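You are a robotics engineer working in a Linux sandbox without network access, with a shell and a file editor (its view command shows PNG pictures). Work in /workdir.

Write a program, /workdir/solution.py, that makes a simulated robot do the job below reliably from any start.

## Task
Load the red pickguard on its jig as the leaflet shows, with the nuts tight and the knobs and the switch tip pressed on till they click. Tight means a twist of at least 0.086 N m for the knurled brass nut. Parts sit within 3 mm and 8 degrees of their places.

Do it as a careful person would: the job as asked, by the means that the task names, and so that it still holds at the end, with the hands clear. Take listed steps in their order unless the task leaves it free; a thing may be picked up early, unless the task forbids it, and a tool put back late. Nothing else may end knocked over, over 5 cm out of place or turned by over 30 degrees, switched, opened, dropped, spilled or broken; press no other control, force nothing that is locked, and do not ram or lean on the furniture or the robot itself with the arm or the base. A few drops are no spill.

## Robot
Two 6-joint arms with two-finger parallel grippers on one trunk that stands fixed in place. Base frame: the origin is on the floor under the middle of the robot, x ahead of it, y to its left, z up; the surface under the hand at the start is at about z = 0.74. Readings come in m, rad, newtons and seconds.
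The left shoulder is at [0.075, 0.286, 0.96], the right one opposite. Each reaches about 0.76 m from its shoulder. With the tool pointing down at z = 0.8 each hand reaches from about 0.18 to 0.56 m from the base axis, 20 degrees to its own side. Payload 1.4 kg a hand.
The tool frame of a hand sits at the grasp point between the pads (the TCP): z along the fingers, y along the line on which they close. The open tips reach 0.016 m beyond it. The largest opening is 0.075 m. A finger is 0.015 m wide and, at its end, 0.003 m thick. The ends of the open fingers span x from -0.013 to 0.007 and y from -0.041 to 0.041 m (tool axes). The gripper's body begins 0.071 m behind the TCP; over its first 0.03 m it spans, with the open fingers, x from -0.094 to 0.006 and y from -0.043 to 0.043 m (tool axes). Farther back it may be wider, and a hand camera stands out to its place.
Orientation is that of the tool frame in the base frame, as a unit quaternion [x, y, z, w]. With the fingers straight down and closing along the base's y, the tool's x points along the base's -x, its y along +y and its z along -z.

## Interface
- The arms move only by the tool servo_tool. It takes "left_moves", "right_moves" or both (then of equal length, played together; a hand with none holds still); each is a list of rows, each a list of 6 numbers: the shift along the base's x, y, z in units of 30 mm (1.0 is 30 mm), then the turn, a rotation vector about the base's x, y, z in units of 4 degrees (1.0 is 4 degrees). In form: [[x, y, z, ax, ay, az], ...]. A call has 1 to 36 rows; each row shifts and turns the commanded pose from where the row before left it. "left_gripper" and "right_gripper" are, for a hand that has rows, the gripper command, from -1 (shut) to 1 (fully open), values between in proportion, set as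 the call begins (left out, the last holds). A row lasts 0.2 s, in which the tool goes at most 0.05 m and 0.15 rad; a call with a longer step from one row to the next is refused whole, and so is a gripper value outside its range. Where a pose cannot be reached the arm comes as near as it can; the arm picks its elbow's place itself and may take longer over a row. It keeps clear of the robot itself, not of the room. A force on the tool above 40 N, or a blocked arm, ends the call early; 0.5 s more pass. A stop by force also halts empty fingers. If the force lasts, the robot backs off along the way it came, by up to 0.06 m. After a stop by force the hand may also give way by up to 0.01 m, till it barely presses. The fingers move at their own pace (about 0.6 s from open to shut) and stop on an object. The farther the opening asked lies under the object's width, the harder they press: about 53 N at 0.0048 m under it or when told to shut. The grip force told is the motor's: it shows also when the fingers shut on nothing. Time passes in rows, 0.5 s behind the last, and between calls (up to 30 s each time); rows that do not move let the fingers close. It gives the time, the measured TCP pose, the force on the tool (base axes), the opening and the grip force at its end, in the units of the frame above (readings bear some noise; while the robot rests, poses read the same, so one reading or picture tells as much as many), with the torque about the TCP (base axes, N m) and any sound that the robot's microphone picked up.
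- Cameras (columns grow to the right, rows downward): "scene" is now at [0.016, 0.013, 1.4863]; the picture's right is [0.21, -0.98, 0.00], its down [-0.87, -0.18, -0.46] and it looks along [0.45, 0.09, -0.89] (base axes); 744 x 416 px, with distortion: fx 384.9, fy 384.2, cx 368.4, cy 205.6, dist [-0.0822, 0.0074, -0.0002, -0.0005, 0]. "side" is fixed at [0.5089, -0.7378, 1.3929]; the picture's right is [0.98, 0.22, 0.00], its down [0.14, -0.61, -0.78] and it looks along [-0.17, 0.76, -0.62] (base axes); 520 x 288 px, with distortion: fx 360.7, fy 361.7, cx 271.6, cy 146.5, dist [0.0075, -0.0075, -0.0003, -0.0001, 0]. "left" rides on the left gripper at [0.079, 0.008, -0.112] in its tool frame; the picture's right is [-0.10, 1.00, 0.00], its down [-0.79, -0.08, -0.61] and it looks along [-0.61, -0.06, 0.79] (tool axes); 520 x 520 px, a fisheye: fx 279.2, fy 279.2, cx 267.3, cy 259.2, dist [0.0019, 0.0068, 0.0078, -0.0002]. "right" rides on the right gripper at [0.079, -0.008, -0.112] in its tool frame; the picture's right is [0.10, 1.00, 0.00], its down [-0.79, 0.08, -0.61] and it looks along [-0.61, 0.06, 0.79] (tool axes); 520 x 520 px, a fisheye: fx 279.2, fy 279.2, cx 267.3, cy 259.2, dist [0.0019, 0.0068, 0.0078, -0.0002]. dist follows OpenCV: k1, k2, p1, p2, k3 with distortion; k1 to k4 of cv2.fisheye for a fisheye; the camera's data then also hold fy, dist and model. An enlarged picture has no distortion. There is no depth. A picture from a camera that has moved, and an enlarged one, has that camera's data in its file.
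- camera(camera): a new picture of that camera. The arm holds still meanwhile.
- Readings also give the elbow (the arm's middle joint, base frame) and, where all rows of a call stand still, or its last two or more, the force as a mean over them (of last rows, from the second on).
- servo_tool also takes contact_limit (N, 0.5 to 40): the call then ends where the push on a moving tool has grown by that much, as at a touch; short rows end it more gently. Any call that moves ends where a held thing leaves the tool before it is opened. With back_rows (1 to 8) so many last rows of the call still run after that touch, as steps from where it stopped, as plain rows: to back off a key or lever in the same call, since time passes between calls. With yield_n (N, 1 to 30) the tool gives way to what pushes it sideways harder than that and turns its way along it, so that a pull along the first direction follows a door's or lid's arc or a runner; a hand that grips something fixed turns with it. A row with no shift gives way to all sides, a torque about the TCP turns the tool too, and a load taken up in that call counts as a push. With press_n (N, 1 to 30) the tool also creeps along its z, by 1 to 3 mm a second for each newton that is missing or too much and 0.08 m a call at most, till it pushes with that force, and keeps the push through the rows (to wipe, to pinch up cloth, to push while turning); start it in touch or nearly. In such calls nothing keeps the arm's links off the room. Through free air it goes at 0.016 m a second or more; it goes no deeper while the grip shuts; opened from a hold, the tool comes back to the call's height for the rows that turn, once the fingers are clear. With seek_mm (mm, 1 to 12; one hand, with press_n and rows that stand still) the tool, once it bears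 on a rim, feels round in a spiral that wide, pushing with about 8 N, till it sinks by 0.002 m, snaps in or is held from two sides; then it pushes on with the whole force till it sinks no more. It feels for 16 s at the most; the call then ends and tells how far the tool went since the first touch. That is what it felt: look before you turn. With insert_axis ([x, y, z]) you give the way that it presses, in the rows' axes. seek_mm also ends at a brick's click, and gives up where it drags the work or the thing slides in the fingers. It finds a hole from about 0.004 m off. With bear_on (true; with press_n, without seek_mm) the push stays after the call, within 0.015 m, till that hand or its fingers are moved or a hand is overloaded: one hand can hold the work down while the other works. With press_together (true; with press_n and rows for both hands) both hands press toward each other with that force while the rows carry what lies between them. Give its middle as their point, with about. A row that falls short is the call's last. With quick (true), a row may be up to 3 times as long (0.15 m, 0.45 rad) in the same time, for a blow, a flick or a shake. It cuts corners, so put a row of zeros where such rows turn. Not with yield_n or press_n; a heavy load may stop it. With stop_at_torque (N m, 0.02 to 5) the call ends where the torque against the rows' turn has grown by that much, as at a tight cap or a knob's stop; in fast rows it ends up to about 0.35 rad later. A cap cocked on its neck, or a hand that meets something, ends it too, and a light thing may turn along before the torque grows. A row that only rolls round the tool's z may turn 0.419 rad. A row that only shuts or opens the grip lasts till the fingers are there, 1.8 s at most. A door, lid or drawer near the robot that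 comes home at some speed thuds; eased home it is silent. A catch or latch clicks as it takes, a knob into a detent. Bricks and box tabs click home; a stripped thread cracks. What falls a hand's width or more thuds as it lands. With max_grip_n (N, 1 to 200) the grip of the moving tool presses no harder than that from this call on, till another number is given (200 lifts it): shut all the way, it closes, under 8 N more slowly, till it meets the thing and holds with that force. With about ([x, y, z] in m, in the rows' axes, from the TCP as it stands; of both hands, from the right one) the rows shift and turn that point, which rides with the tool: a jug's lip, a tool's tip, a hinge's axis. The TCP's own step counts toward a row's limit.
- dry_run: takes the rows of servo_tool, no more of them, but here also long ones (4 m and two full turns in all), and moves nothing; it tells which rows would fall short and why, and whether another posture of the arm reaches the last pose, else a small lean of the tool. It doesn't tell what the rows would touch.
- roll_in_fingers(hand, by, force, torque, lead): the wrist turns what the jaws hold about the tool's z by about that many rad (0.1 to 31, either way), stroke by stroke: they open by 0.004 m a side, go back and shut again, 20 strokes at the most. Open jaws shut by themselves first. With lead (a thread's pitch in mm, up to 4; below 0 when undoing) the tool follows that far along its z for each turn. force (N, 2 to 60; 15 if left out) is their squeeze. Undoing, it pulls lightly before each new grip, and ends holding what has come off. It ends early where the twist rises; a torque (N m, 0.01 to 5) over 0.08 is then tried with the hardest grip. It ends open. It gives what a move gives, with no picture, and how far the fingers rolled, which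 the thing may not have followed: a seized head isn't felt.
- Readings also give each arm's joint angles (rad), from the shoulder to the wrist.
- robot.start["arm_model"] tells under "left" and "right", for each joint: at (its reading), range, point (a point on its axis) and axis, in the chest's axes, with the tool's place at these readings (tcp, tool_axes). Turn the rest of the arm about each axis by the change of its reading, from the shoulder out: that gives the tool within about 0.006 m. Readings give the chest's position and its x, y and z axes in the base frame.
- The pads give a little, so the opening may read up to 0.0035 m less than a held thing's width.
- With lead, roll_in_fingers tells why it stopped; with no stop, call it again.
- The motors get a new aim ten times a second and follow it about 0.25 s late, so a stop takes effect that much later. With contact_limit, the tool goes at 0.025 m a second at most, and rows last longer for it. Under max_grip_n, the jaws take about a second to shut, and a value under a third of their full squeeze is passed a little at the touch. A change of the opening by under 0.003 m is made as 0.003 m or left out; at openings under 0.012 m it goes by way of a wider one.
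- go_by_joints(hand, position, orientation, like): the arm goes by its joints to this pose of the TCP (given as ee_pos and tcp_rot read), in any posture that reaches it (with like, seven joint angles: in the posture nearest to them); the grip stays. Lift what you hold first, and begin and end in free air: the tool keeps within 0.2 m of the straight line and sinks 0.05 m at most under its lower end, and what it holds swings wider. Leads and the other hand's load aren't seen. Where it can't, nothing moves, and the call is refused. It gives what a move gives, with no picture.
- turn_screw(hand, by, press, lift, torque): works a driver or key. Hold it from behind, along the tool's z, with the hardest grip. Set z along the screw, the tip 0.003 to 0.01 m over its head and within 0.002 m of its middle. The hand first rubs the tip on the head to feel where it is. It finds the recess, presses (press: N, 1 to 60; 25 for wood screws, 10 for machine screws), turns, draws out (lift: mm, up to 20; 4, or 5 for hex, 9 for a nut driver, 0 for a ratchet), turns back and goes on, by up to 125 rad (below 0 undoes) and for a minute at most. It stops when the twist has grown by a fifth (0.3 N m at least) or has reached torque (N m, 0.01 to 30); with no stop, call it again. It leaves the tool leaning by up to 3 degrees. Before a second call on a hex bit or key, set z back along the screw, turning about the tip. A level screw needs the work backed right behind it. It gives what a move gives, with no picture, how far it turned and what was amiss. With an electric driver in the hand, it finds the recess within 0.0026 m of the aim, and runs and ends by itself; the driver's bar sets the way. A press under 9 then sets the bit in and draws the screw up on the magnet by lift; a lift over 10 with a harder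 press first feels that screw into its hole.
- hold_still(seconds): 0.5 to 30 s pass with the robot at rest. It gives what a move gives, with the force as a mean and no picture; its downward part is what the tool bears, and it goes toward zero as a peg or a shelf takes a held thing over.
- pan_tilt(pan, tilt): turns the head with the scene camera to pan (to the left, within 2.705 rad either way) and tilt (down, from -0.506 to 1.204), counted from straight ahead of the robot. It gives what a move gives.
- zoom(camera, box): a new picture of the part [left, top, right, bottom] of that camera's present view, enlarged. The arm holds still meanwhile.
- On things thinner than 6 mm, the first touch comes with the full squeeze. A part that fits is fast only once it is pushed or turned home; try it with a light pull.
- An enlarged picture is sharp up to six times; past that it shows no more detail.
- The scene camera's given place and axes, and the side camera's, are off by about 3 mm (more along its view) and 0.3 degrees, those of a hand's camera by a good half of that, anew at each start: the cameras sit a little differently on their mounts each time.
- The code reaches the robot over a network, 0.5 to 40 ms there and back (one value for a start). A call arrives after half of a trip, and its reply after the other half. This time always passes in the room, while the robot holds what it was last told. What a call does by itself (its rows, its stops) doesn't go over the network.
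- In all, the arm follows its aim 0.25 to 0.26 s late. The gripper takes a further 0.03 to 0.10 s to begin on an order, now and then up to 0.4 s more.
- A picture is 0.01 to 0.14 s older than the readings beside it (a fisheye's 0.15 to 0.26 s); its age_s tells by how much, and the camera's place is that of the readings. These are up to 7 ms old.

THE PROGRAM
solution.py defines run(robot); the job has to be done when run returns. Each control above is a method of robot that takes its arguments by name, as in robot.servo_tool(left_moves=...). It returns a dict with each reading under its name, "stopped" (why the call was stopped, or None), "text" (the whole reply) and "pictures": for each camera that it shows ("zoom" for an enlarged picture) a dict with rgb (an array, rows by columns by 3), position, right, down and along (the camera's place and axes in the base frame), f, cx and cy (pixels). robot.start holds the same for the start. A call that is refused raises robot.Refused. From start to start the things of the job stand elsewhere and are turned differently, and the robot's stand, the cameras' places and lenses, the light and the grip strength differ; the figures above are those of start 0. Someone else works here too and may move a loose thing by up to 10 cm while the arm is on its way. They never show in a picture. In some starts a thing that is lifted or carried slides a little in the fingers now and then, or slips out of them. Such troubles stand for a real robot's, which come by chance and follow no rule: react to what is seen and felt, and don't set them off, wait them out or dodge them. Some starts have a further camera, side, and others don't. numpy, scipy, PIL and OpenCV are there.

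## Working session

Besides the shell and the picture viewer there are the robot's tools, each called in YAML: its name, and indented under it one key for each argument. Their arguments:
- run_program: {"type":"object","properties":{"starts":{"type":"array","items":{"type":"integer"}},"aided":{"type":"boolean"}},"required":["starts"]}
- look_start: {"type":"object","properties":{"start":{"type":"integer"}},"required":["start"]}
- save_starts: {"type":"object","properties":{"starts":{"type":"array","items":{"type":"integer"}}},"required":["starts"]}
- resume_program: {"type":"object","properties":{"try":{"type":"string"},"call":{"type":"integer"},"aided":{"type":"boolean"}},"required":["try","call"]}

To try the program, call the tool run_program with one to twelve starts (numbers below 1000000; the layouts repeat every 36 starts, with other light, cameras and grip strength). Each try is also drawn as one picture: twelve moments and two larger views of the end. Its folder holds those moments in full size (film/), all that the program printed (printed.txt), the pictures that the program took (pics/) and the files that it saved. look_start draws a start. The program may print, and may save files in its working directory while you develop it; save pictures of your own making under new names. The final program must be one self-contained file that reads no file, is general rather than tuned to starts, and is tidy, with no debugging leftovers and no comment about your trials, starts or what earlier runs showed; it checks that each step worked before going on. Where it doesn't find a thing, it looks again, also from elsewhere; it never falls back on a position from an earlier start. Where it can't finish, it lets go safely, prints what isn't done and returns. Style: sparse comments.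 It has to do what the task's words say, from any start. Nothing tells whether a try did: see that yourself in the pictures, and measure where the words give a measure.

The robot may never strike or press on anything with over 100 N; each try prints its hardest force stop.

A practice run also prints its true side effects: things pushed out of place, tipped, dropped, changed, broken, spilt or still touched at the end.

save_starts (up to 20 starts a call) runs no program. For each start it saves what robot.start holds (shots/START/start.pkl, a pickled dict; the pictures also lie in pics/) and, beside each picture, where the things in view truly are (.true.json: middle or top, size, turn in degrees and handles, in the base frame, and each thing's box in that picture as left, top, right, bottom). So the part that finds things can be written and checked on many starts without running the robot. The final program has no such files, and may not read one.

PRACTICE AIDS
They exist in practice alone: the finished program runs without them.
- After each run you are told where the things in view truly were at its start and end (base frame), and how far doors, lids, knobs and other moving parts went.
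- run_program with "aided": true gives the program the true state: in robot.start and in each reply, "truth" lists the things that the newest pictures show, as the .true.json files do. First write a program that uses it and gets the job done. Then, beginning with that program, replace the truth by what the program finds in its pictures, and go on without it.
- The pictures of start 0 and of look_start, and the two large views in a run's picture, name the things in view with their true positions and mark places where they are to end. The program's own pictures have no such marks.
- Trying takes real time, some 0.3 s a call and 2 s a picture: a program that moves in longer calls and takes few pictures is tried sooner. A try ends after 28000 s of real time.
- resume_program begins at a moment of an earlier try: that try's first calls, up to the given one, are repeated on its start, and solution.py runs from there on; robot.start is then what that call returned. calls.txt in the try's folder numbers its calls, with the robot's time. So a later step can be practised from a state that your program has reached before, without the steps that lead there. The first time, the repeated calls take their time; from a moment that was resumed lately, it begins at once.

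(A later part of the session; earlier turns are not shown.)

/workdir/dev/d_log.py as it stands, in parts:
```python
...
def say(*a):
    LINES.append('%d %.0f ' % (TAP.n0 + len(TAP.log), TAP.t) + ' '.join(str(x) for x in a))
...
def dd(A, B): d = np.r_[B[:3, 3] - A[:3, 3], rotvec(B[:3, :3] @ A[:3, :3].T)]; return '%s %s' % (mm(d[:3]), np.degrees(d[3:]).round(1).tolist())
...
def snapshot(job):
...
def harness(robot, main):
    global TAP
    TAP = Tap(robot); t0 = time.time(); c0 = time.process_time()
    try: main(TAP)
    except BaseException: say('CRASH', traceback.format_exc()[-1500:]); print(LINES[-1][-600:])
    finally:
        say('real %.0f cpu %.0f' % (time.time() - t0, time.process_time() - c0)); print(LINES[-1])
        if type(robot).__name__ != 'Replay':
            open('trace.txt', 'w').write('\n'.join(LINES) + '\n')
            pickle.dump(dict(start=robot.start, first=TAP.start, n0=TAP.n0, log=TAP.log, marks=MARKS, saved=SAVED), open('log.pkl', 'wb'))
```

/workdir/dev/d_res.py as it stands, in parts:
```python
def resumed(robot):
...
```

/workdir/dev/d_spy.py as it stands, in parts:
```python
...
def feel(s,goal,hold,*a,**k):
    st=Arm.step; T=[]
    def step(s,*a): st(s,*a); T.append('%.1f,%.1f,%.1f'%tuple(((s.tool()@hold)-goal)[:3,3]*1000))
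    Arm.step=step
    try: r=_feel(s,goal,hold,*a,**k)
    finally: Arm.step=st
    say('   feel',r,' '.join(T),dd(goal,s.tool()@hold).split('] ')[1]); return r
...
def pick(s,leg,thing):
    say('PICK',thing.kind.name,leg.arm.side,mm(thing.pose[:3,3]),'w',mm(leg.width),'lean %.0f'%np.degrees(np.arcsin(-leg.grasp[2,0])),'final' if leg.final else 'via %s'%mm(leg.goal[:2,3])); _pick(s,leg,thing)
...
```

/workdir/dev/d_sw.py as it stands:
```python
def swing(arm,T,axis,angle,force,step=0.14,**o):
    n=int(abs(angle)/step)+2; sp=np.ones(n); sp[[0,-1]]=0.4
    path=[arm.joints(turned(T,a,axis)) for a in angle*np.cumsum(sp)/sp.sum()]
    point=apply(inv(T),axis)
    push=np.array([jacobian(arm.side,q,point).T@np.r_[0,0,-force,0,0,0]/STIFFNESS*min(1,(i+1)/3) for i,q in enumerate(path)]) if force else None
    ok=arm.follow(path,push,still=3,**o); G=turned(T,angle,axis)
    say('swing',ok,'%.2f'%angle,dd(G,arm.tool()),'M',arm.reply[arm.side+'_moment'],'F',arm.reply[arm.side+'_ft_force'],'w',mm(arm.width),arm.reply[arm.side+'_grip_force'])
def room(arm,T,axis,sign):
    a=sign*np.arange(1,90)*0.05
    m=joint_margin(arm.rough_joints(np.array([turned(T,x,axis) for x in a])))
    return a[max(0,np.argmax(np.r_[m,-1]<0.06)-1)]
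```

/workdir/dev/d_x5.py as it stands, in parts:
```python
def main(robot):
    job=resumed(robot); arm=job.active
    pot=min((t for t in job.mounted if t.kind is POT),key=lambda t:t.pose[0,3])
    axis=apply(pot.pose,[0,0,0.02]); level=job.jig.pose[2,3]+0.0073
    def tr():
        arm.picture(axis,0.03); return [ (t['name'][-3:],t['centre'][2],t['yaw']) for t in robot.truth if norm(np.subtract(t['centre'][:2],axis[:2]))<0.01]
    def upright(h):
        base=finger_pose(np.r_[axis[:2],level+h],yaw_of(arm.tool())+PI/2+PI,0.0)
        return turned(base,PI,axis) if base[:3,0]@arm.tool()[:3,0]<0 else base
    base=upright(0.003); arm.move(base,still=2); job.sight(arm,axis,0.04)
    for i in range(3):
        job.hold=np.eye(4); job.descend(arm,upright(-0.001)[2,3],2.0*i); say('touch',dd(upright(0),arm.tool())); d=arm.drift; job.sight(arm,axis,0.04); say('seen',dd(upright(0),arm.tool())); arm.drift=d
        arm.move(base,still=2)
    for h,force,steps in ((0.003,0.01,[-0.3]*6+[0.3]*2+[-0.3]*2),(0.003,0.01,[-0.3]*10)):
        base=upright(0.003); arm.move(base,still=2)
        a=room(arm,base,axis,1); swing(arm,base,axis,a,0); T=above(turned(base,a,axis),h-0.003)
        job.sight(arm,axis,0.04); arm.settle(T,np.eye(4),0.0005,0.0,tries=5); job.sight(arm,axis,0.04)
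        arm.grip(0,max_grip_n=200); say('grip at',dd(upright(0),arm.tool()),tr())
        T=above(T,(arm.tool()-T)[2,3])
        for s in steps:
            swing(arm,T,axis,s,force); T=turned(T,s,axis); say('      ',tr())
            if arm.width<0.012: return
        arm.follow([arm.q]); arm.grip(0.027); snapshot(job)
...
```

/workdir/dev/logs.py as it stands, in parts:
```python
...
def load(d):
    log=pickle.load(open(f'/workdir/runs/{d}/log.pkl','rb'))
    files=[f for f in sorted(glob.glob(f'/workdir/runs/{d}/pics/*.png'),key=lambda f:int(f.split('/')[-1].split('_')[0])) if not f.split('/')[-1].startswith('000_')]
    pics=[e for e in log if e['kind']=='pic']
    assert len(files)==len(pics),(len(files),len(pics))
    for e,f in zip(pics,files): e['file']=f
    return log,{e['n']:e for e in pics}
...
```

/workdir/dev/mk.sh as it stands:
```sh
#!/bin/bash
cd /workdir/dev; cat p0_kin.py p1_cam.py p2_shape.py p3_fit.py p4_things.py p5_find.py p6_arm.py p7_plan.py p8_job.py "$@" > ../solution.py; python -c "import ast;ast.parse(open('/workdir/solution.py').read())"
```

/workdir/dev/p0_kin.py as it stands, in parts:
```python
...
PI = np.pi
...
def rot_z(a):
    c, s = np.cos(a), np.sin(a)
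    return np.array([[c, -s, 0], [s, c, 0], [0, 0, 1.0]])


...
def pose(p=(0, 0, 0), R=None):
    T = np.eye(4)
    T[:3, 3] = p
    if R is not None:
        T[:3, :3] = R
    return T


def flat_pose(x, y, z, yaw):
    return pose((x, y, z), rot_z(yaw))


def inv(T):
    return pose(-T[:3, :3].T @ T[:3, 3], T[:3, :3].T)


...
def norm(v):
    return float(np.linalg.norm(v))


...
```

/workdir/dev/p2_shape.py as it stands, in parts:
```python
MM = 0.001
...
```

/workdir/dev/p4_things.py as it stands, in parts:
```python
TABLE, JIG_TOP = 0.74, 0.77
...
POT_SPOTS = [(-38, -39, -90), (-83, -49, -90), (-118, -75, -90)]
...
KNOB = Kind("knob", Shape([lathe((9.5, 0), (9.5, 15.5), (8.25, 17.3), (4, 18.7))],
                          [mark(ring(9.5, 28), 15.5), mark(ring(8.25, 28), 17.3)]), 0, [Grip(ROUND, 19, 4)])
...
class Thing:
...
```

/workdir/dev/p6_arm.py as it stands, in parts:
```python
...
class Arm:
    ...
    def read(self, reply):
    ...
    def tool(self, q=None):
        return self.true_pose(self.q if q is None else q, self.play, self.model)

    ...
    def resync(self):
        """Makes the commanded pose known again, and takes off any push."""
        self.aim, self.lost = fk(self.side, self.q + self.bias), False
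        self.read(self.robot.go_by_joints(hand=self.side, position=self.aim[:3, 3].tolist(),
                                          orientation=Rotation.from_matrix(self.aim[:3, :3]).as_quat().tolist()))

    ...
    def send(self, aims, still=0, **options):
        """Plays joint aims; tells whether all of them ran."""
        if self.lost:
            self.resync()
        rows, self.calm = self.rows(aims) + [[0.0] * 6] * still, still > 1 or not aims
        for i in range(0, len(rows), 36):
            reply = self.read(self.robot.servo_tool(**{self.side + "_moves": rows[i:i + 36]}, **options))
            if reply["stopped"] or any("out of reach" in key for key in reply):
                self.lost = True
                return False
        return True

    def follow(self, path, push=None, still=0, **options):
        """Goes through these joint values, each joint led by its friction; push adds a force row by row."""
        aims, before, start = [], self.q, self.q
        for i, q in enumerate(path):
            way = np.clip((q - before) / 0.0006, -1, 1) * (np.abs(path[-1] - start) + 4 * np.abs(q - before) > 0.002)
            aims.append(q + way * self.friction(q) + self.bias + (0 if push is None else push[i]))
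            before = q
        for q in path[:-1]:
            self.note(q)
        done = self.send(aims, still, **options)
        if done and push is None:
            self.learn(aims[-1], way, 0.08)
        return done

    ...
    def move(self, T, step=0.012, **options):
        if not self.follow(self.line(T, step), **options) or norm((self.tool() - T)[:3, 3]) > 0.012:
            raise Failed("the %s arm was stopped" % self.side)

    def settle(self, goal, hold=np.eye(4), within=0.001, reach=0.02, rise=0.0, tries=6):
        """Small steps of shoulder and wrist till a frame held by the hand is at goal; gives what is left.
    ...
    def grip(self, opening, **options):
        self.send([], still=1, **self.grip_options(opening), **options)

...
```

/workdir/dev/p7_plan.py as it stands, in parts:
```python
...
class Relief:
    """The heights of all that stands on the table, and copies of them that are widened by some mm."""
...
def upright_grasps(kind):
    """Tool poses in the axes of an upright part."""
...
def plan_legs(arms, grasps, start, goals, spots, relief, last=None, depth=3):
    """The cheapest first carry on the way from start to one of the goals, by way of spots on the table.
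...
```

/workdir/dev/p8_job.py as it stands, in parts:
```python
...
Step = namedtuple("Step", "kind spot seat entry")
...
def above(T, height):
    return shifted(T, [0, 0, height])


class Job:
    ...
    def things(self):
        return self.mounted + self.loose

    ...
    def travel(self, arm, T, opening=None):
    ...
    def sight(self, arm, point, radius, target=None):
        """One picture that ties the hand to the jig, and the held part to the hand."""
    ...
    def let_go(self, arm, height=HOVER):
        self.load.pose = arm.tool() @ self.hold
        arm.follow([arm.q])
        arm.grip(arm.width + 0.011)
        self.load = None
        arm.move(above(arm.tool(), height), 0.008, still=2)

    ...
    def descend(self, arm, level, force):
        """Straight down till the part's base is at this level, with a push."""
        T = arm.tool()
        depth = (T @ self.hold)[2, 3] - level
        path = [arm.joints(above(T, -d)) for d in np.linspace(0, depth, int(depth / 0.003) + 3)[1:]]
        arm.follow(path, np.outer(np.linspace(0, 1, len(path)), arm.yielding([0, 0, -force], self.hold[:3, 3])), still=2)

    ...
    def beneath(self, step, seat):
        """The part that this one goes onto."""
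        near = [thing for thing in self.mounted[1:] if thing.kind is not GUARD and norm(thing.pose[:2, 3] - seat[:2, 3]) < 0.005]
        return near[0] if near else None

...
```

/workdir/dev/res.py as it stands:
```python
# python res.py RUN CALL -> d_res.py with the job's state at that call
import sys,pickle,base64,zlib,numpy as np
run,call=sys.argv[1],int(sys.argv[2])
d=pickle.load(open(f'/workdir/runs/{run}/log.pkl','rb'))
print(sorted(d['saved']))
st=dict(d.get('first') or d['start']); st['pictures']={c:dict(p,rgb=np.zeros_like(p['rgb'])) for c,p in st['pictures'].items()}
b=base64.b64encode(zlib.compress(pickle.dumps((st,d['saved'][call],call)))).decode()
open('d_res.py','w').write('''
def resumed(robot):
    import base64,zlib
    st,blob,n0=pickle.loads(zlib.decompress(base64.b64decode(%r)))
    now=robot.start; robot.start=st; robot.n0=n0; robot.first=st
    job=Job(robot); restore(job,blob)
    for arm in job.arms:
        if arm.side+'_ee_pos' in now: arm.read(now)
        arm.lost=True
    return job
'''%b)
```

```bash
cd /workdir/dev; cut -c1-200 ../runs/023_start10/trace.txt | grep -v "fit \|sight\|move" | head -74
```

```text
805 1069    descend (1) above 1.6 F [-0.2, -1.2, 4.1]
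805 1069 touch [0.0, -0.2, 0.6] [0.0, 0.1, 0.0]
806 1069 seen [0.3, -1.1, -0.1] [0.0, 0.1, 0.0]
808 1072    descend (1) above 1.4 F [0.2, -1.2, 5.5]
808 1072 touch [-0.1, 0.7, 0.4] [-0.1, -0.1, 0.0]
809 1072 seen [0.1, -0.2, -0.1] [-0.0, -0.1, 0.0]
811 1075    descend (1) above 1.2 F [-1.1, 0.3, 5.8]
811 1075 touch [-1.0, 1.5, 0.2] [0.1, 0.0, -0.0]
812 1075 seen [-1.0, 0.4, -0.4] [0.1, 0.1, -0.0]
815 1083 swing True 2.40 [0.7, 2.0, -0.0] [0.0, -0.0, 0.2] M [-0.01, 0.01, 0.03] F [1.6, -0.5, 0.1] w 26.8 0.1
821 1086    settle (5) err 0.4 at [-0.3, 0.3, -0.6] [-0.7, 0.3, 0.1]
824 1088    grip (1) 14.8
825 1088 grip at [-0.1, -0.2, 3.8] [-0.8, 0.3, -0.0] [('ter', 0.78, -94.0), ('nut', 0.781, 53.0)]
826 1090 swing True -0.30 [0.3, 0.5, -0.2] [-0.2, 0.3, 0.2] M [-0.07, -0.03, 0.08] F [-0.9, 0.9, -0.3] w 14.3 52.4
827 1090        [('ter', 0.78, -94.0), ('nut', 0.781, 53.0)]
828 1092 swing True -0.30 [-0.1, -0.2, -0.1] [0.1, 0.3, 2.1] M [0.02, 0.05, 0.4] F [-0.7, 0.8, -0.3] w 14.0 53.4
829 1092        [('ter', 0.78, -94.0), ('nut', 0.781, 52.0)]
830 1094 swing True -0.30 [0.4, 0.1, 0.1] [0.1, 0.2, 1.4] M [-0.08, -0.03, 0.24] F [-0.7, 1.0, -0.9] w 14.8 52.8
831 1094        [('ter', 0.78, -94.0), ('nut', 0.781, 52.0)]
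832 1096 swing True -0.30 [0.9, 0.4, -0.2] [-0.1, 0.1, -0.0] M [0.03, -0.03, 0.03] F [0.3, 1.5, 0.7] w 14.0 52.4
833 1096        [('ter', 0.78, -94.0), ('nut', 0.781, 52.0)]
834 1098 swing True -0.30 [0.1, -0.4, -0.2] [0.1, 0.2, 2.6] M [0.02, 0.02, 0.37] F [-0.8, 1.4, -0.1] w 14.3 52.8
835 1098        [('ter', 0.78, -94.0), ('nut', 0.781, 52.0)]
836 1100 swing True -0.30 [0.1, 0.0, -0.2] [-0.0, 0.1, 0.9] M [0.02, 0.06, 0.13] F [0.0, 1.5, 0.4] w 14.8 52.4
837 1100        [('ter', 0.78, -94.0), ('nut', 0.781, 52.0)]
838 1102 swing True 0.30 [-0.2, 0.2, -0.4] [-0.1, -0.3, -0.9] M [-0.03, -0.03, -0.13] F [0.6, 0.0, -2.0] w 14.8 53.1
839 1102        [('ter', 0.78, -93.0), ('nut', 0.781, 53.0)]
840 1104 swing True 0.30 [0.2, 0.4, -0.4] [-0.1, 0.1, -1.5] M [-0.04, -0.08, -0.2] F [-0.3, -0.1, -1.2] w 13.8 52.4
841 1104        [('ter', 0.78, -93.0), ('nut', 0.781, 54.0)]
842 1106 swing True -0.30 [-0.5, -0.2, -0.1] [-0.0, 0.2, 2.6] M [0.0, 0.09, 0.33] F [-0.3, 0.6, 0.0] w 14.0 52.8
843 1106        [('ter', 0.78, -95.0), ('nut', 0.781, 46.0)]
844 1108 swing True -0.30 [0.2, 0.1, -0.2] [-0.0, 0.2, 1.6] M [0.05, -0.01, 0.24] F [-0.5, -0.1, -0.5] w 14.8 53.4
845 1108        [('ter', 0.78, -95.0), ('nut', 0.781, 46.0)]
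847 1109    grip (1) 26.8
849 1114 swing True 1.75 [0.4, 1.8, 1.4] [-0.1, 0.1, 0.0] M [0.01, 0.03, 0.0] F [0.7, -0.6, -0.4] w 26.8 0.1
855 1118    settle (5) err 0.4 at [0.3, -0.2, 0.8] [-0.6, 0.3, -0.0]
858 1120    grip (1) 14.6
859 1120 grip at [0.4, -0.2, 4.0] [-0.6, 0.4, -0.0] [('ter', 0.78, -94.0), ('nut', 0.781, 47.0)]
860 1122 swing True -0.30 [0.8, 0.2, -0.1] [-0.2, 0.2, 0.8] M [0.01, 0.0, 0.14] F [-0.9, -0.7, -0.9] w 14.8 53.1
861 1122        [('ter', 0.78, -94.0), ('nut', 0.781, 46.0)]
862 1124 swing True -0.30 [0.1, -0.2, 0.3] [0.1, 0.2, 1.4] M [-0.04, 0.07, 0.23] F [-0.3, 0.3, -0.7] w 13.8 52.6
863 1124        [('ter', 0.78, -94.0), ('nut', 0.781, 46.0)]
864 1126 swing True -0.30 [0.3, -0.3, 0.4] [0.1, 0.2, 2.1] M [0.01, 0.0, 0.3] F [-0.5, 1.4, -0.8] w 14.8 52.9
865 1126        [('ter', 0.78, -95.0), ('nut', 0.781, 46.0)]
866 1128 swing True -0.30 [1.0, -0.0, 0.3] [-0.2, -0.0, 0.5] M [0.08, 0.04, 0.08] F [-0.1, 1.8, -0.5] w 14.3 53.3
867 1128        [('ter', 0.78, -95.0), ('nut', 0.781, 46.0)]
868 1129 swing True -0.30 [0.5, -0.9, 0.1] [0.1, 0.2, 2.7] M [0.01, 0.01, 0.41] F [-0.5, 0.5, -0.4] w 14.0 53.2
869 1129        [('ter', 0.78, -95.0), ('nut', 0.781, 46.0)]
870 1131 swing True -0.30 [0.7, -0.3, -0.0] [-0.0, 0.0, 1.7] M [-0.01, 0.05, 0.23] F [0.0, 1.0, 2.1] w 14.8 53.3
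871 1131        [('ter', 0.78, -95.0), ('nut', 0.781, 45.0)]
872 1133 swing True -0.30 [-0.1, 0.4, 0.0] [-0.0, 0.1, 0.2] M [0.0, 0.03, 0.1] F [-0.1, 0.2, -0.3] w 13.8 53.1
873 1133        [('ter', 0.78, -95.0), ('nut', 0.781, 45.0)]
874 1135 swing True -0.30 [-0.1, 0.1, 0.4] [-0.1, -0.1, 2.3] M [-0.01, -0.04, 0.36] F [1.4, -0.6, -1.3] w 14.6 53.2
875 1135        [('ter', 0.78, -95.0), ('nut', 0.781, 45.0)]
876 1137 swing True -0.30 [0.3, 1.3, 0.2] [-0.1, -0.1, 1.0] M [0.0, 0.0, 0.14] F [0.2, -1.4, -1.5] w 14.6 52.9
877 1137        [('ter', 0.78, -95.0), ('nut', 0.781, 45.0)]
878 1139 swing True -0.30 [0.1, 0.3, 0.3] [-0.2, -0.2, 1.9] M [0.01, 0.12, 0.32] F [1.3, -0.9, -0.8] w 13.8 53.0
879 1139        [('ter', 0.78, -95.0), ('nut', 0.781, 45.0)]
881 1141    grip (1) 26.8
881 1141 real 166 cpu 1
```

```bash
cd /workdir/dev; python res.py 020_start10 634; python - <<'E'
s=open('/workdir/dev/d_x5.py').read()
i=s.index("    for i in range(3):"); j=s.index("    for h,force")
s=s[:i]+s[j:]
s=s.replace("((0.003,0.01,[-0.3]*6+[0.3]*2+[-0.3]*2),(0.003,0.01,[-0.3]*10))","((0.003,0.01,[-0.3]*13),(0.003,0.01,[-0.3]*4))")
open('/workdir/dev/d_x5.py','w').write(s)
E
./mk.sh d_log.py d_spy.py d_truth.py d_res.py d_sw.py d_x5.py
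```

```text
[538, 546, 556, 565, 574, 582, 595, 608, 621, 634]
```

resume_program:
  try: "020_start10"
  call: 634
  aided: true

```text
start 10: the program ran to its end; ended at 993 s after 62 calls; force stops 0; side effects: none; picture: runs/024_start10/film.png
truly, at the start (base frame, m): red pickguard middle [0.425, 0.381, 0.763], turned -80.0 degrees; bare single coil middle [0.681, -0.147, 0.749], turned 119.0 degrees; cream coil cover middle [0.349, -0.023, 0.749], turned -91.0 degrees; new potentiometer middle [0.235, 0.182, 0.758], turned -163.0 degrees; bare single coil middle [0.533, -0.027, 0.749], turned 140.0 degrees; cream coil cover middle [0.479, -0.181, 0.749], turned -115.0 degrees; new potentiometer middle [0.384, -0.244, 0.758], turned -165.0 degrees; bare single coil middle [0.42, -0.051, 0.749], turned -86.0 degrees; cream coil cover middle [0.326, -0.167, 0.749], turned 3.0 degrees; new potentiometer middle [0.361, -0.091, 0.758], turned -169.0 degrees; green blade switch middle [0.225, 0.262, 0.763], turned 119.0 degrees; knurled brass nut middle [0.23, 0.0, 0.742], turned 102.0 degrees; chrome dome knob middle [0.237, -0.245, 0.749], turned -85.0 degrees; knurled brass nut middle [0.238, -0.201, 0.742], turned 57.0 degrees; chrome dome knob middle [0.577, -0.119, 0.749], turned -116.0 degrees; knurled brass nut middle [0.312, -0.11, 0.742], turned 170.0 degrees
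truly, at the end (base frame, m): red pickguard middle [0.423, 0.133, 0.777], turned -90.0 degrees; bare single coil middle [0.385, 0.169, 0.771], turned 80.0 degrees; cream coil cover middle [0.446, 0.168, 0.774], turned 89.0 degrees; new potentiometer middle [0.385, 0.092, 0.78], turned -90.0 degrees; cream coil cover middle [0.386, 0.169, 0.774], turned -101.0 degrees; new potentiometer middle [0.305, 0.057, 0.78], turned -94.0 degrees; cream coil cover middle [0.506, 0.168, 0.774], turned -91.0 degrees; new potentiometer middle [0.34, 0.082, 0.78], turned -90.0 degrees; green blade switch middle [0.437, 0.076, 0.769], turned 40.0 degrees; knurled brass nut middle [0.23, 0.0, 0.742], turned 102.0 degrees; chrome dome knob middle [0.237, -0.245, 0.749], turned -85.0 degrees; knurled brass nut middle [0.238, -0.201, 0.742], turned 57.0 degrees; chrome dome knob middle [0.577, -0.119, 0.749], turned -116.0 degrees; knurled brass nut middle [0.306, 0.06, 0.781], turned 146.0 degrees; chrome dome knob middle [0.212, -0.106, 0.749], turned 29.0 degrees; cream switch tip middle [0.234, 0.314, 0.746], turned -79.0 degrees
696 993 real 141 cpu 1
```

```bash
cd /workdir/dev; cut -c1-200 ../runs/024_start10/trace.txt | grep -v "fit \|sight\|move" | sed -e ':a;N;$!ba;s/\n[0-9]* [0-9]*        / /g' | head -74
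```

```text
639 940 swing True 4.15 [0.6, 2.3, 0.2] [0.0, 0.0, 0.3] M [0.01, 0.04, 0.0] F [-0.3, -0.4, -0.6] w 27.3 0.1
642 941    settle (2) err 0.3 at [-0.2, -0.2, 0.3] [-0.7, 0.3, 0.3]
645 943    grip (1) 14.3
646 943 grip at [0.2, -0.6, 3.0] [-0.8, 0.1, 0.0] [('ter', 0.78, -93.0), ('nut', 0.781, -114.0)]
647 945 swing True -0.30 [0.9, 0.2, -0.1] [-0.2, -0.1, 0.3] M [-0.06, -0.09, 0.1] F [-0.9, -0.3, 0.2] w 13.8 52.5 [('ter', 0.78, -94.0), ('nut', 0.781, -121.0)]
649 946 swing True -0.30 [0.1, -0.5, -0.1] [-0.2, 0.0, 0.7] M [0.04, -0.01, 0.1] F [-1.0, 0.3, 0.5] w 13.8 52.9 [('ter', 0.78, -94.0), ('nut', 0.781, -137.0)]
651 948 swing True -0.30 [0.4, -0.6, 0.1] [-0.3, -0.0, 1.3] M [0.09, 0.05, 0.15] F [0.0, -0.5, -0.8] w 13.8 53.1 [('ter', 0.78, -94.0), ('nut', 0.781, -153.0)]
653 950 swing True -0.30 [0.6, -0.8, -0.3] [-0.3, 0.0, 1.7] M [0.14, -0.01, 0.23] F [-0.5, -0.1, -0.3] w 13.8 53.3 [('ter', 0.78, -94.0), ('nut', 0.781, -169.0)]
655 952 swing True -0.30 [0.7, -0.9, -0.2] [-0.1, 0.0, 2.4] M [-0.01, 0.0, 0.25] F [-1.5, -1.2, -0.1] w 13.8 52.8 [('ter', 0.78, -94.0), ('nut', 0.781, 175.0)]
657 954 swing True -0.30 [0.2, -1.5, -0.5] [-0.5, -0.1, 2.7] M [0.12, 0.03, 0.34] F [-1.0, -1.0, -0.5] w 13.8 52.8 [('ter', 0.78, -94.0), ('nut', 0.781, 160.0)]
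659 956 swing True -0.30 [-0.2, -0.8, -0.1] [-0.3, 0.1, 2.5] M [0.12, -0.05, 0.3] F [-1.8, -1.2, 0.0] w 14.3 52.6 [('ter', 0.78, -94.0), ('nut', 0.781, 151.0)]
661 958 swing True -0.30 [0.2, 0.3, -0.1] [-0.5, -0.2, 0.9] M [-0.03, -0.01, 0.12] F [0.8, -1.2, 0.0] w 14.6 53.0 [('ter', 0.78, -94.0), ('nut', 0.781, 151.0)]
663 960 swing True -0.30 [-0.2, -0.1, -0.0] [-0.5, -0.1, 1.9] M [0.01, -0.01, 0.26] F [-0.3, -0.7, -0.7] w 13.8 53.0 [('ter', 0.78, -94.0), ('nut', 0.781, 151.0)]
665 962 swing True -0.30 [-0.1, 0.1, -0.0] [-0.4, 0.1, 1.8] M [-0.01, -0.08, 0.26] F [-0.4, -0.6, -0.1] w 14.6 53.0 [('ter', 0.78, -94.0), ('nut', 0.781, 149.0)]
667 964 swing True -0.30 [0.6, 0.3, 0.1] [-0.4, -0.3, 0.5] M [0.0, 0.0, 0.06] F [0.5, 0.3, 0.6] w 14.3 52.7 [('ter', 0.78, -94.0), ('nut', 0.781, 149.0)]
669 966 swing True -0.30 [0.7, -0.3, 0.1] [-0.4, -0.3, 2.7] M [-0.11, -0.03, 0.37] F [1.3, -0.2, 0.8] w 14.0 52.9 [('ter', 0.78, -94.0), ('nut', 0.781, 148.0)]
671 968 swing True -0.30 [2.5, 0.1, -0.1] [-0.4, -0.3, 1.5] M [0.02, 0.03, 0.27] F [0.5, -0.4, 0.8] w 14.8 52.6 [('ter', 0.78, -94.0), ('nut', 0.781, 148.0)]
674 970    grip (1) 26.8
676 978 swing True 3.90 [0.8, 2.5, 0.4] [-0.1, -0.1, -0.0] M [0.03, 0.02, -0.02] F [-0.2, -0.3, 0.7] w 26.8 0.0
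682 982    settle (5) err 0.4 at [0.4, 0.1, 0.3] [-1.2, 0.3, 0.0]
685 983    grip (1) 14.8
686 983 grip at [0.4, -0.4, 3.2] [-1.3, 0.1, 0.0] [('ter', 0.78, -94.0), ('nut', 0.781, 148.0)]
687 985 swing True -0.30 [1.0, -0.1, 0.0] [-0.3, 0.2, 0.1] M [-0.02, -0.02, 0.04] F [-2.2, -0.6, -0.7] w 13.8 53.0 [('ter', 0.78, -94.0), ('nut', 0.781, 148.0)]
689 987 swing True -0.30 [0.5, -1.0, -0.0] [0.0, 0.3, 2.2] M [0.08, 0.11, 0.35] F [0.8, -0.2, -0.6] w 14.3 53.1 [('ter', 0.78, -94.0), ('nut', 0.781, 147.0)]
691 989 swing True -0.30 [0.6, -0.7, -0.0] [-0.5, -0.0, 1.0] M [0.04, 0.11, 0.17] F [-0.2, 0.3, -0.8] w 14.6 53.2 [('ter', 0.78, -94.0), ('nut', 0.781, 146.0)]
693 991 swing True -0.30 [1.0, -1.1, -0.1] [-0.4, 0.1, 0.9] M [0.02, 0.01, 0.17] F [0.2, -0.3, -0.7] w 13.8 52.9 [('ter', 0.78, -94.0), ('nut', 0.781, 146.0)]
696 993    grip (1) 26.8
696 993 real 141 cpu 1
```

```bash
cd /workdir/dev
python res.py 024_start10 696; cat > d_x6.py <<'E'
def main(robot):
    job=resumed(robot); arm=job.active; arm.move(above(arm.tool(),0.035)); arm.grip(0.033,max_grip_n=200)
    step=Step(KNOB,POT_SPOTS[2],13.0,27.6)
    seat=job.jig.pose@flat_pose(step.spot[0]*MM,step.spot[1]*MM,step.seat*MM,0)
    job.loose.append(Thing(KNOB,flat_pose(0.212,-0.106,TABLE,0)))
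    thing=min((t for t in job.loose if t.kind is KNOB),key=lambda t:abs(t.pose[0,3]-0.237))
    g=upright_grasps(KNOB)
    goals=np.array([seat@pose(R=rot_z(a)) for a in np.arange(24)*PI/12])
    target=job.beneath(step,seat)
    relief=Relief(job.ground,[o for o in job.things() if o not in (thing,target)])
    leg=plan_legs(job.arms,g,thing.pose,goals,[],relief)
    arm=leg.arm; arm.drift=np.eye(4); job.pick(leg,thing); seat=leg.goal
    relative=inv(target.pose)@seat; depth=0.0146; goal=above(seat,depth)
    job.travel(arm,above(goal,0.02)@inv(job.hold)); arm.move(above(goal,0.009)@inv(job.hold),still=2)
    job.sight(arm,goal[:3,3],0.045,target); snapshot(job)
    for i in range(4):
        arm.settle(goal,job.hold,0.0008,0,0.003)
        job.sight(arm,goal[:3,3],0.045,target); seat=target.pose@relative; goal=above(seat,depth)
        arm.settle(goal,job.hold,0.0004,0,0.002,8)
        if arm.feel(goal,job.hold,0,0.002): break
        arm.move(above(goal,0.005)@inv(job.hold))
    for f in (0,2,5,8,12,16,20,25,30):
        job.descend(arm,(arm.tool()@job.hold)[2,3]-0.003,f); d=arm.drift; job.sight(arm,seat[:3,3],0.04); say('force',f,dd(seat,thing.pose),[ (t['name'][-3:],t['centre'][2]) for t in robot.truth if norm(np.subtract(t['centre'][:2],seat[:2,3]))<0.01]); arm.drift=d
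        if f==2: snapshot(job)
    job.let_go(arm); job.sight(arm,seat[:3,3],0.04); job.loose.remove(thing); job.mounted.append(thing); snapshot(job)
def run(robot): harness(robot,main)
E
./mk.sh d_log.py d_spy.py d_truth.py d_res.py d_sw.py d_x6.py
```

```text
[674, 696]
```

resume_program:
  try: "024_start10"
  call: 696
  aided: true

```text
start 10: the program ran to its end; ended at 1008 s after 6 calls; force stops 0; side effects: none; picture: runs/025_start10/film.png
truly, at the start (base frame, m): red pickguard middle [0.425, 0.381, 0.763], turned -80.0 degrees; bare single coil middle [0.681, -0.147, 0.749], turned 119.0 degrees; cream coil cover middle [0.349, -0.023, 0.749], turned -91.0 degrees; new potentiometer middle [0.235, 0.182, 0.758], turned -163.0 degrees; bare single coil middle [0.533, -0.027, 0.749], turned 140.0 degrees; cream coil cover middle [0.479, -0.181, 0.749], turned -115.0 degrees; new potentiometer middle [0.384, -0.244, 0.758], turned -165.0 degrees; bare single coil middle [0.42, -0.051, 0.749], turned -86.0 degrees; cream coil cover middle [0.326, -0.167, 0.749], turned 3.0 degrees; new potentiometer middle [0.361, -0.091, 0.758], turned -169.0 degrees; green blade switch middle [0.225, 0.262, 0.763], turned 119.0 degrees; knurled brass nut middle [0.23, 0.0, 0.742], turned 102.0 degrees; chrome dome knob middle [0.237, -0.245, 0.749], turned -85.0 degrees; knurled brass nut middle [0.238, -0.201, 0.742], turned 57.0 degrees; chrome dome knob middle [0.577, -0.119, 0.749], turned -116.0 degrees; knurled brass nut middle [0.312, -0.11, 0.742], turned 170.0 degrees
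truly, at the end (base frame, m): red pickguard middle [0.423, 0.133, 0.777], turned -90.0 degrees; bare single coil middle [0.385, 0.169, 0.771], turned 80.0 degrees; cream coil cover middle [0.446, 0.168, 0.774], turned 89.0 degrees; new potentiometer middle [0.385, 0.092, 0.78], turned -90.0 degrees; cream coil cover middle [0.386, 0.169, 0.774], turned -101.0 degrees; new potentiometer middle [0.305, 0.057, 0.78], turned -94.0 degrees; cream coil cover middle [0.506, 0.168, 0.774], turned -91.0 degrees; new potentiometer middle [0.34, 0.082, 0.78], turned -90.0 degrees; green blade switch middle [0.437, 0.076, 0.769], turned 40.0 degrees; knurled brass nut middle [0.23, 0.0, 0.742], turned 102.0 degrees; chrome dome knob middle [0.237, -0.245, 0.749], turned -85.0 degrees; knurled brass nut middle [0.238, -0.201, 0.742], turned 57.0 degrees; chrome dome knob middle [0.577, -0.119, 0.749], turned -116.0 degrees; knurled brass nut middle [0.306, 0.06, 0.781], turned 146.0 degrees; chrome dome knob middle [0.212, -0.106, 0.749], turned 29.0 degrees; cream switch tip middle [0.234, 0.314, 0.746], turned -79.0 degrees
.goal[:2,3])); _pick(s,leg,thing)
                                                                                                                                                                                              ~~~~~^^^^^^^^^^^^^
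  File "solution.py", line 1180, in pick
    self.travel(arm, above(thing.pose @ leg.grasp, HOVER), gape(leg.width))
    ~~~~~~~~~~~^^^^^^^^^^^^^^^^^^^^^^^^^^^^^^^^^^^^^^^^^^^^^^^^^^^^^^^^^^^^
  File "solution.py", line 1064, in travel
    raise Failed("the %s arm was stopped on its way" % arm.side)
<run_path>.Failed: the right arm was stopped on its way

702 1008 real 14 cpu 2
```

```bash
cd /workdir/dev; cut -c1-220 ../runs/025_start10/trace.txt | grep -v "fit_mounted\|move\|sight" | head -74; cat > last.py <<'E'
import pickle,subprocess,sys
run=sys.argv[1]; d=pickle.load(open(f'/workdir/runs/{run}/log.pkl','rb'))
p=[str(i+1) for i,(n,k,r) in enumerate(d['log']) if r['pictures']]
subprocess.run(['python','fake.py',run,sys.argv[2],sys.argv[3]]+eval('p['+sys.argv[4]+']'))
E
python last.py 025_start10 5 320 :
```

```text
699 996    grip (1) 32.8
699 996 PICK knob right [236.9, -245.0, 740.0] w 19.0 lean -0 final
702 1008 ! servo_tool right hand out of reach, approached as far as the arm can: row 3 (row 3: the arm would meet the robot's body; short by 0.01 m and 0.07 rad) | stopped in row 3 (right hand): the arm was blocked (arm 
702 1008 CRASH Traceback (most recent call last):
  File "solution.py", line 1403, in harness
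    try: main(TAP)
         ~~~~^^^^^
  File "solution.py", line 1487, in main
    arm=leg.arm; arm.drift=np.eye(4); job.pick(leg,thing); seat=leg.goal
                                      ~~~~~~~~^^^^^^^^^^^
  File "solution.py", line 1427, in pick
    say('PICK',thing.kind.name,leg.arm.side,mm(thing.pose[:3,3]),'w',mm(leg.width),'lean %.0f'%np.degrees(np.arcsin(-leg.grasp[2,0])),'final' if leg.final else 'via %s'%mm(leg.goal[:2,3])); _pick(s,leg,thing)
                                                                                                                                                                                              ~~~~~^^^^^^^^^^^^^
  File "solution.py", line 1180, in pick
    self.travel(arm, above(thing.pose @ leg.grasp, HOVER), gape(leg.width))
    ~~~~~~~~~~~^^^^^^^^^^^^^^^^^^^^^^^^^^^^^^^^^^^^^^^^^^^^^^^^^^^^^^^^^^^^
  File "solution.py", line 1064, in travel
    raise Failed("the %s arm was stopped on its way" % arm.side)
<run_path>.Failed: the right arm was stopped on its way

702 1008 real 14 cpu 2Traceback (most recent call last):
  File "/workdir/dev/fake.py", line 36, in <module>
    else: sheet(sys.argv[1],[int(x) for x in sys.argv[4:]],int(sys.argv[2]),int(sys.argv[3]))
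          ~~~~~^^^^^^^^^^^^^^^^^^^^^^^^^^^^^^^^^^^^^^^^^^^^^^^^^^^^^^^^^^^^^^^^^^^^^^^^^^^^^^
  File "/workdir/dev/fake.py", line 32, in sheet
    mont(ims,min(cols,len(ims)),out)
    ~~~~^^^^^^^^^^^^^^^^^^^^^^^^^^^^
  File "/workdir/dev/mont.py", line 5, in mont
    h=max(i.shape[0] for i in ims); w=max(i.shape[1] for i in ims)
ValueError: max() iterable argument is empty
```

View /workdir/pics/a.png

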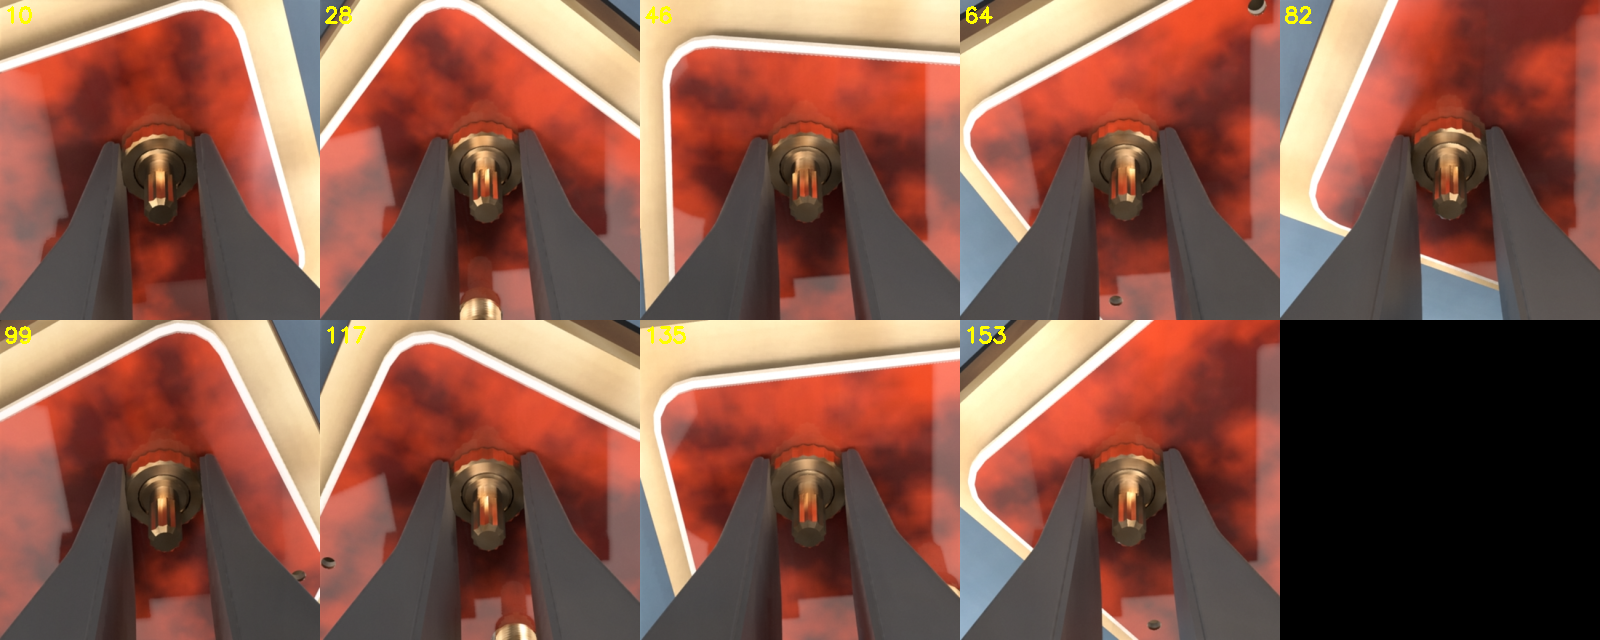

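```bash
cd /workdir/dev; python - <<'E'
import pickle,numpy as np
np.set_printoptions(precision=2,suppress=True,linewidth=200)
d=pickle.load(open('/workdir/runs/025_start10/log.pkl','rb'))
for n,k,r in d['log'][-2:]:
    print(n,{a:(np.array(b)[:8] if 'moves' in a else b) for a,b in k.items()}); print([l for l in r['text'].split('\n') if not l.startswith('left')])
E
```

```text
go_by_joints {'hand': 'right', 'position': [0.23112733381756662, -0.24808124826195124, 0.7932050772279737], 'orientation': [-0.6394129935555513, 0.7682032393503548, 0.020070372958873796, -0.024738368039177845]}
['time: 1006.5', 'right_ee_pos: [0.2317, -0.2465, 0.7931]', 'right_tcp_rot: [-0.638, 0.769, 0.024, -0.024]', 'right_ft_force: [0.1, 0.4, -0.6]', 'right_moment: [0.01, -0.03, 0.01]', 'right_width: 0.019', 'right_grip_force: 0.1', 'right_joint angles: [0.466, 0.12, 0.0, 2.541, 0.538, 1.536, -0.92]', 'right_elbow: [0.1059, -0.2769, 1.2218]', 'chest position: [0.0001, 0.0, 0.96]', 'chest axes: [[1.0, 0.0, 0.0], [0.0, 1.0, 0.0], [0.0, 0.0, 1.0]]', 'head pan, tilt: [0.122, 1.051]']
servo_tool {'right_moves': array([[-0.42, -0.5 ,  0.33,  0.07,  0.  ,  2.04],
       [-0.42, -0.5 ,  0.33,  0.07,  0.  ,  2.04],
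       [-0.42, -0.5 ,  0.33,  0.07,  0.  ,  2.04],
       [-0.42, -0.5 ,  0.33,  0.07,  0.  ,  2.04],
       [-0.42, -0.5 ,  0.33,  0.07,  0.  ,  2.04],
       [-0.42, -0.5 ,  0.33,  0.07,  0.  ,  2.04],
       [-0.42, -0.5 ,  0.33,  0.07,  0.  ,  2.04],
       [-0.42, -0.5 ,  0.33,  0.07,  0.  ,  2.04]]), 'right_gripper': -0.11999999999999988}
['time: 1007.6', 'right_ee_pos: [0.2161, -0.2655, 0.8042]', 'right_tcp_rot: [-0.702, 0.712, 0.023, -0.024]', 'right_ft_force: [-0.9, 0.3, -0.5]', 'right_moment: [0.02, 0.02, 0.0]', 'right_width: 0.033', 'right_grip_force: 0.1', 'right_joint angles: [0.44, -0.026, 0.0, 2.634, 0.595, 1.545, -1.117]', 'right_elbow: [0.0721, -0.2939, 1.2239]', "right hand out of reach, approached as far as the arm can: row 3 (row 3: the arm would meet the robot's body; short by 0.01 m and 0.07 rad)", "right joints allow a turn about the tool's z of: [3.316, -0.175]", 'chest position: [0.0001, 0.0, 0.96]', 'chest axes: [[1.0, 0.0, 0.0], [0.0, 1.0, 0.0], [0.0, 0.0, 1.0]]', 'head pan, tilt: [0.122, 1.051]', 'stops so far: 1', "stopped in row 3 (right hand): the arm was blocked (arm near the robot's body); the commanded pose is now the measured one"]
```

```bash
cd /workdir/dev; python - <<'E'
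s=open('p6_arm.py').read()
s=s.replace("""        aims, before, start = [], self.q, self.q
""","""        if self.lost:
            self.resync()
        aims, before, start = [], self.q, self.q
""")
open('p6_arm.py','w').write(s)
s=open('d_log.py').read()
s=s.replace("print(LINES[-1][-600:])","print(LINES[-1][-150:])")
open('d_log.py','w').write(s)
E
./mk.sh d_log.py d_spy.py d_truth.py d_res.py d_sw.py d_x6.py
```

```text
(no output)
```

resume_program:
  try: "024_start10"
  call: 696
  aided: true

```text
start 10: the program ran to its end; ended at 1046 s after 43 calls; force stops 0; side effects: guard knob0 is still touched; picture: runs/026_start10/film.png
truly, at the start (base frame, m): red pickguard middle [0.425, 0.381, 0.763], turned -80.0 degrees; bare single coil middle [0.681, -0.147, 0.749], turned 119.0 degrees; cream coil cover middle [0.349, -0.023, 0.749], turned -91.0 degrees; new potentiometer middle [0.235, 0.182, 0.758], turned -163.0 degrees; bare single coil middle [0.533, -0.027, 0.749], turned 140.0 degrees; cream coil cover middle [0.479, -0.181, 0.749], turned -115.0 degrees; new potentiometer middle [0.384, -0.244, 0.758], turned -165.0 degrees; bare single coil middle [0.42, -0.051, 0.749], turned -86.0 degrees; cream coil cover middle [0.326, -0.167, 0.749], turned 3.0 degrees; new potentiometer middle [0.361, -0.091, 0.758], turned -169.0 degrees; green blade switch middle [0.225, 0.262, 0.763], turned 119.0 degrees; knurled brass nut middle [0.23, 0.0, 0.742], turned 102.0 degrees; chrome dome knob middle [0.237, -0.245, 0.749], turned -85.0 degrees; knurled brass nut middle [0.238, -0.201, 0.742], turned 57.0 degrees; chrome dome knob middle [0.577, -0.119, 0.749], turned -116.0 degrees; knurled brass nut middle [0.312, -0.11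, 0.742], turned 170.0 degrees
truly, at the end (base frame, m): red pickguard middle [0.422, 0.133, 0.777], turned -90.0 degrees; bare single coil middle [0.385, 0.169, 0.771], turned 80.0 degrees; cream coil cover middle [0.446, 0.168, 0.774], turned 89.0 degrees; new potentiometer middle [0.385, 0.092, 0.78], turned -90.0 degrees; bare single coil middle [0.445, 0.169, 0.771], turned 89.0 degrees; cream coil cover middle [0.386, 0.169, 0.774], turned -101.0 degrees; new potentiometer middle [0.305, 0.057, 0.78], turned -94.0 degrees; cream coil cover middle [0.506, 0.168, 0.774], turned -91.0 degrees; new potentiometer middle [0.34, 0.082, 0.78], turned -90.0 degrees; green blade switch middle [0.437, 0.076, 0.769], turned 40.0 degrees; knurled brass nut middle [0.23, 0.0, 0.742], turned 102.0 degrees; chrome dome knob middle [0.306, 0.06, 0.793], turned -1.0 degrees; knurled brass nut middle [0.238, -0.201, 0.742], turned 57.0 degrees; chrome dome knob middle [0.577, -0.119, 0.749], turned -116.0 degrees; knurled brass nut middle [0.306, 0.06, 0.781], turned 147.0 degrees; chrome dome knob middle [0.212, -0.106, 0.749], turned 29.0 degrees
truly, parts that move: brown carton front bottom flap turns from 90 (shut) to 0 (open) degrees: 0 at the start, 0 to 0 on the way, 0 at the end; brown carton left bottom flap turns from 90 (shut) to 0 (open) degrees: 0 at the start, 0 to 0 on the way, 0 at the end
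   ~^^^^^^^^^^^^
  File "solution.py", line 1157, in sight
    raise Failed("the jig can't be made out")
<run_path>.Failed: the jig can't be made out

739 1046 real 77 cpu 4
```

```bash
cd /workdir/dev; cut -c1-220 ../runs/026_start10/trace.txt | grep -v "fit_mounted\|move\|sight" | head -74; python last.py 026_start10 5 320 :
```

```text
699 996    grip (1) 32.8
699 996 PICK knob right [236.9, -245.0, 740.0] w 19.0 lean -0 final
704 1014    fit see_loose sup 0.62 n 100 [0.2, 0.3, -0.4] [0.0, -0.1, 0.7]
706 1017    settle (0) err 0.0 at [0.0, -0.0, -0.4] [0.1, -0.1, -0.1]
707 1018    grip (1) 18.2
709 1019    fit see_held sup 0.70 n 59 [-0.1, -0.3, 0.4] [0.5, -0.1, -0.0]
712 1025    fit see_held sup 0.69 n 59 [0.3, -0.2, 0.2] [0.1, 0.2, -0.0]
712 1025    fit refit sup 0.54 n 30 [-0.1, -0.2, 0.0] [0.0, -0.0, -0.0]
717 1029    settle (5) err 0.5 at [0.9, 0.7, 3.7] [0.4, 1.2, 0.0]
719 1030    fit see_held sup 0.71 n 61 [0.3, 0.2, 0.2] [0.0, 0.1, 0.0]
719 1030    fit refit sup 0.61 n 25 [0.0, -0.1, 0.0] [0.0, 0.0, -0.0]
720 1030    settle (1) err 0.2 at [0.5, 0.6, 2.4] [0.1, 1.3, 0.0]
723 1032    feel True 0.6,0.7,-0.6 0.1,0.2,-1.3 -0.1,-0.2,-2.9 [-0.1, 1.5, 0.0]
724 1034    descend (1) above -0.8 F [1.1, 0.8, -0.2]
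725 1034    fit see_held sup 0.69 n 60 [0.1, -0.1, 0.2] [0.2, -0.1, -0.0]
725 1034 force 0 [0.6, -0.0, 7.7] [0.3, 1.2, 0.1] [('ter', 0.78), ('nob', 0.799), ('nut', 0.781)]
726 1036    descend (1) above -1.5 F [-0.2, -0.3, 3.8]
727 1036    fit see_held sup 0.67 n 59 [-0.1, -0.1, 0.1] [0.1, 0.2, -0.0]
727 1036 force 2 [0.7, 0.0, 3.3] [0.5, 1.4, 0.1] [('ter', 0.78), ('nob', 0.794), ('nut', 0.781)]
728 1037    descend (1) above 1.6 F [-0.6, 0.6, 9.4]
729 1037    fit see_held sup 0.68 n 60 [0.3, -0.2, -0.0] [0.1, 0.2, -0.0]
729 1037 force 5 [0.8, 0.1, 2.3] [0.6, 1.6, 0.1] [('ter', 0.78), ('nob', 0.794), ('nut', 0.781)]
730 1039 ! servo_tool heard: snap
730 1039    descend (1) above 1.7 F [-0.9, -0.4, 11.2]
731 1039    fit see_held sup 0.66 n 62 [0.0, -0.0, 0.1] [0.2, 0.2, -0.0]
731 1039 force 8 [0.9, 0.2, 1.5] [0.8, 1.7, 0.3] [('ter', 0.78), ('nob', 0.793), ('nut', 0.781)]
732 1040    descend (1) above 2.5 F [-0.5, 0.1, 14.9]
733 1040    fit see_held sup 0.66 n 61 [0.3, -0.0, -0.3] [0.0, 0.1, 0.0]
733 1040 force 12 [0.7, 0.2, 1.2] [0.8, 1.5, 0.4] [('ter', 0.78), ('nob', 0.793), ('nut', 0.781)]
734 1042    descend (1) above 3.0 F [-2.5, -1.2, 18.5]
735 1042    fit see_held sup 0.67 n 61 [-0.1, 0.0, 0.1] [-0.0, 0.0, 0.0]
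735 1042 force 16 [0.8, 0.2, 1.3] [0.6, 1.7, 0.5] [('ter', 0.78), ('nob', 0.793), ('nut', 0.781)]
736 1044    descend (1) above 1.5 F [-1.3, -0.7, 22.8]
737 1044    fit see_held sup 0.66 n 62 [-0.5, -0.1, 0.2] [0.0, -0.1, -0.0]
737 1044 force 20 [0.4, -0.1, -1.9] [0.3, 1.6, 0.4] [('ter', 0.78), ('nob', 0.793), ('nut', 0.781)]
738 1046    descend (1) above -1.9 F [-2.0, -1.7, 27.8]
739 1046 CRASH Traceback (most recent call last):
  File "solution.py", line 1405, in harness
    try: main(TAP)
         ~~~~^^^^^
  File "solution.py", line 1500, in main
                                                                      ~~~~~~~~~^^^^^^^^^^^^^^^^^^^^^
  File "solution.py", line 1375, in g
    n = len(TAP.log); r = f(s, *a, **k); say('  ', name, '(%d)' % (len(TAP.log) - n), text(s, r, *a, **k)); return r
                          ~^^^^^^^^^^^^
    raise Failed("the jig can't be made out")
<run_path>.Failed: the jig can't be made out

739 1046 real 77 cpu 4
```

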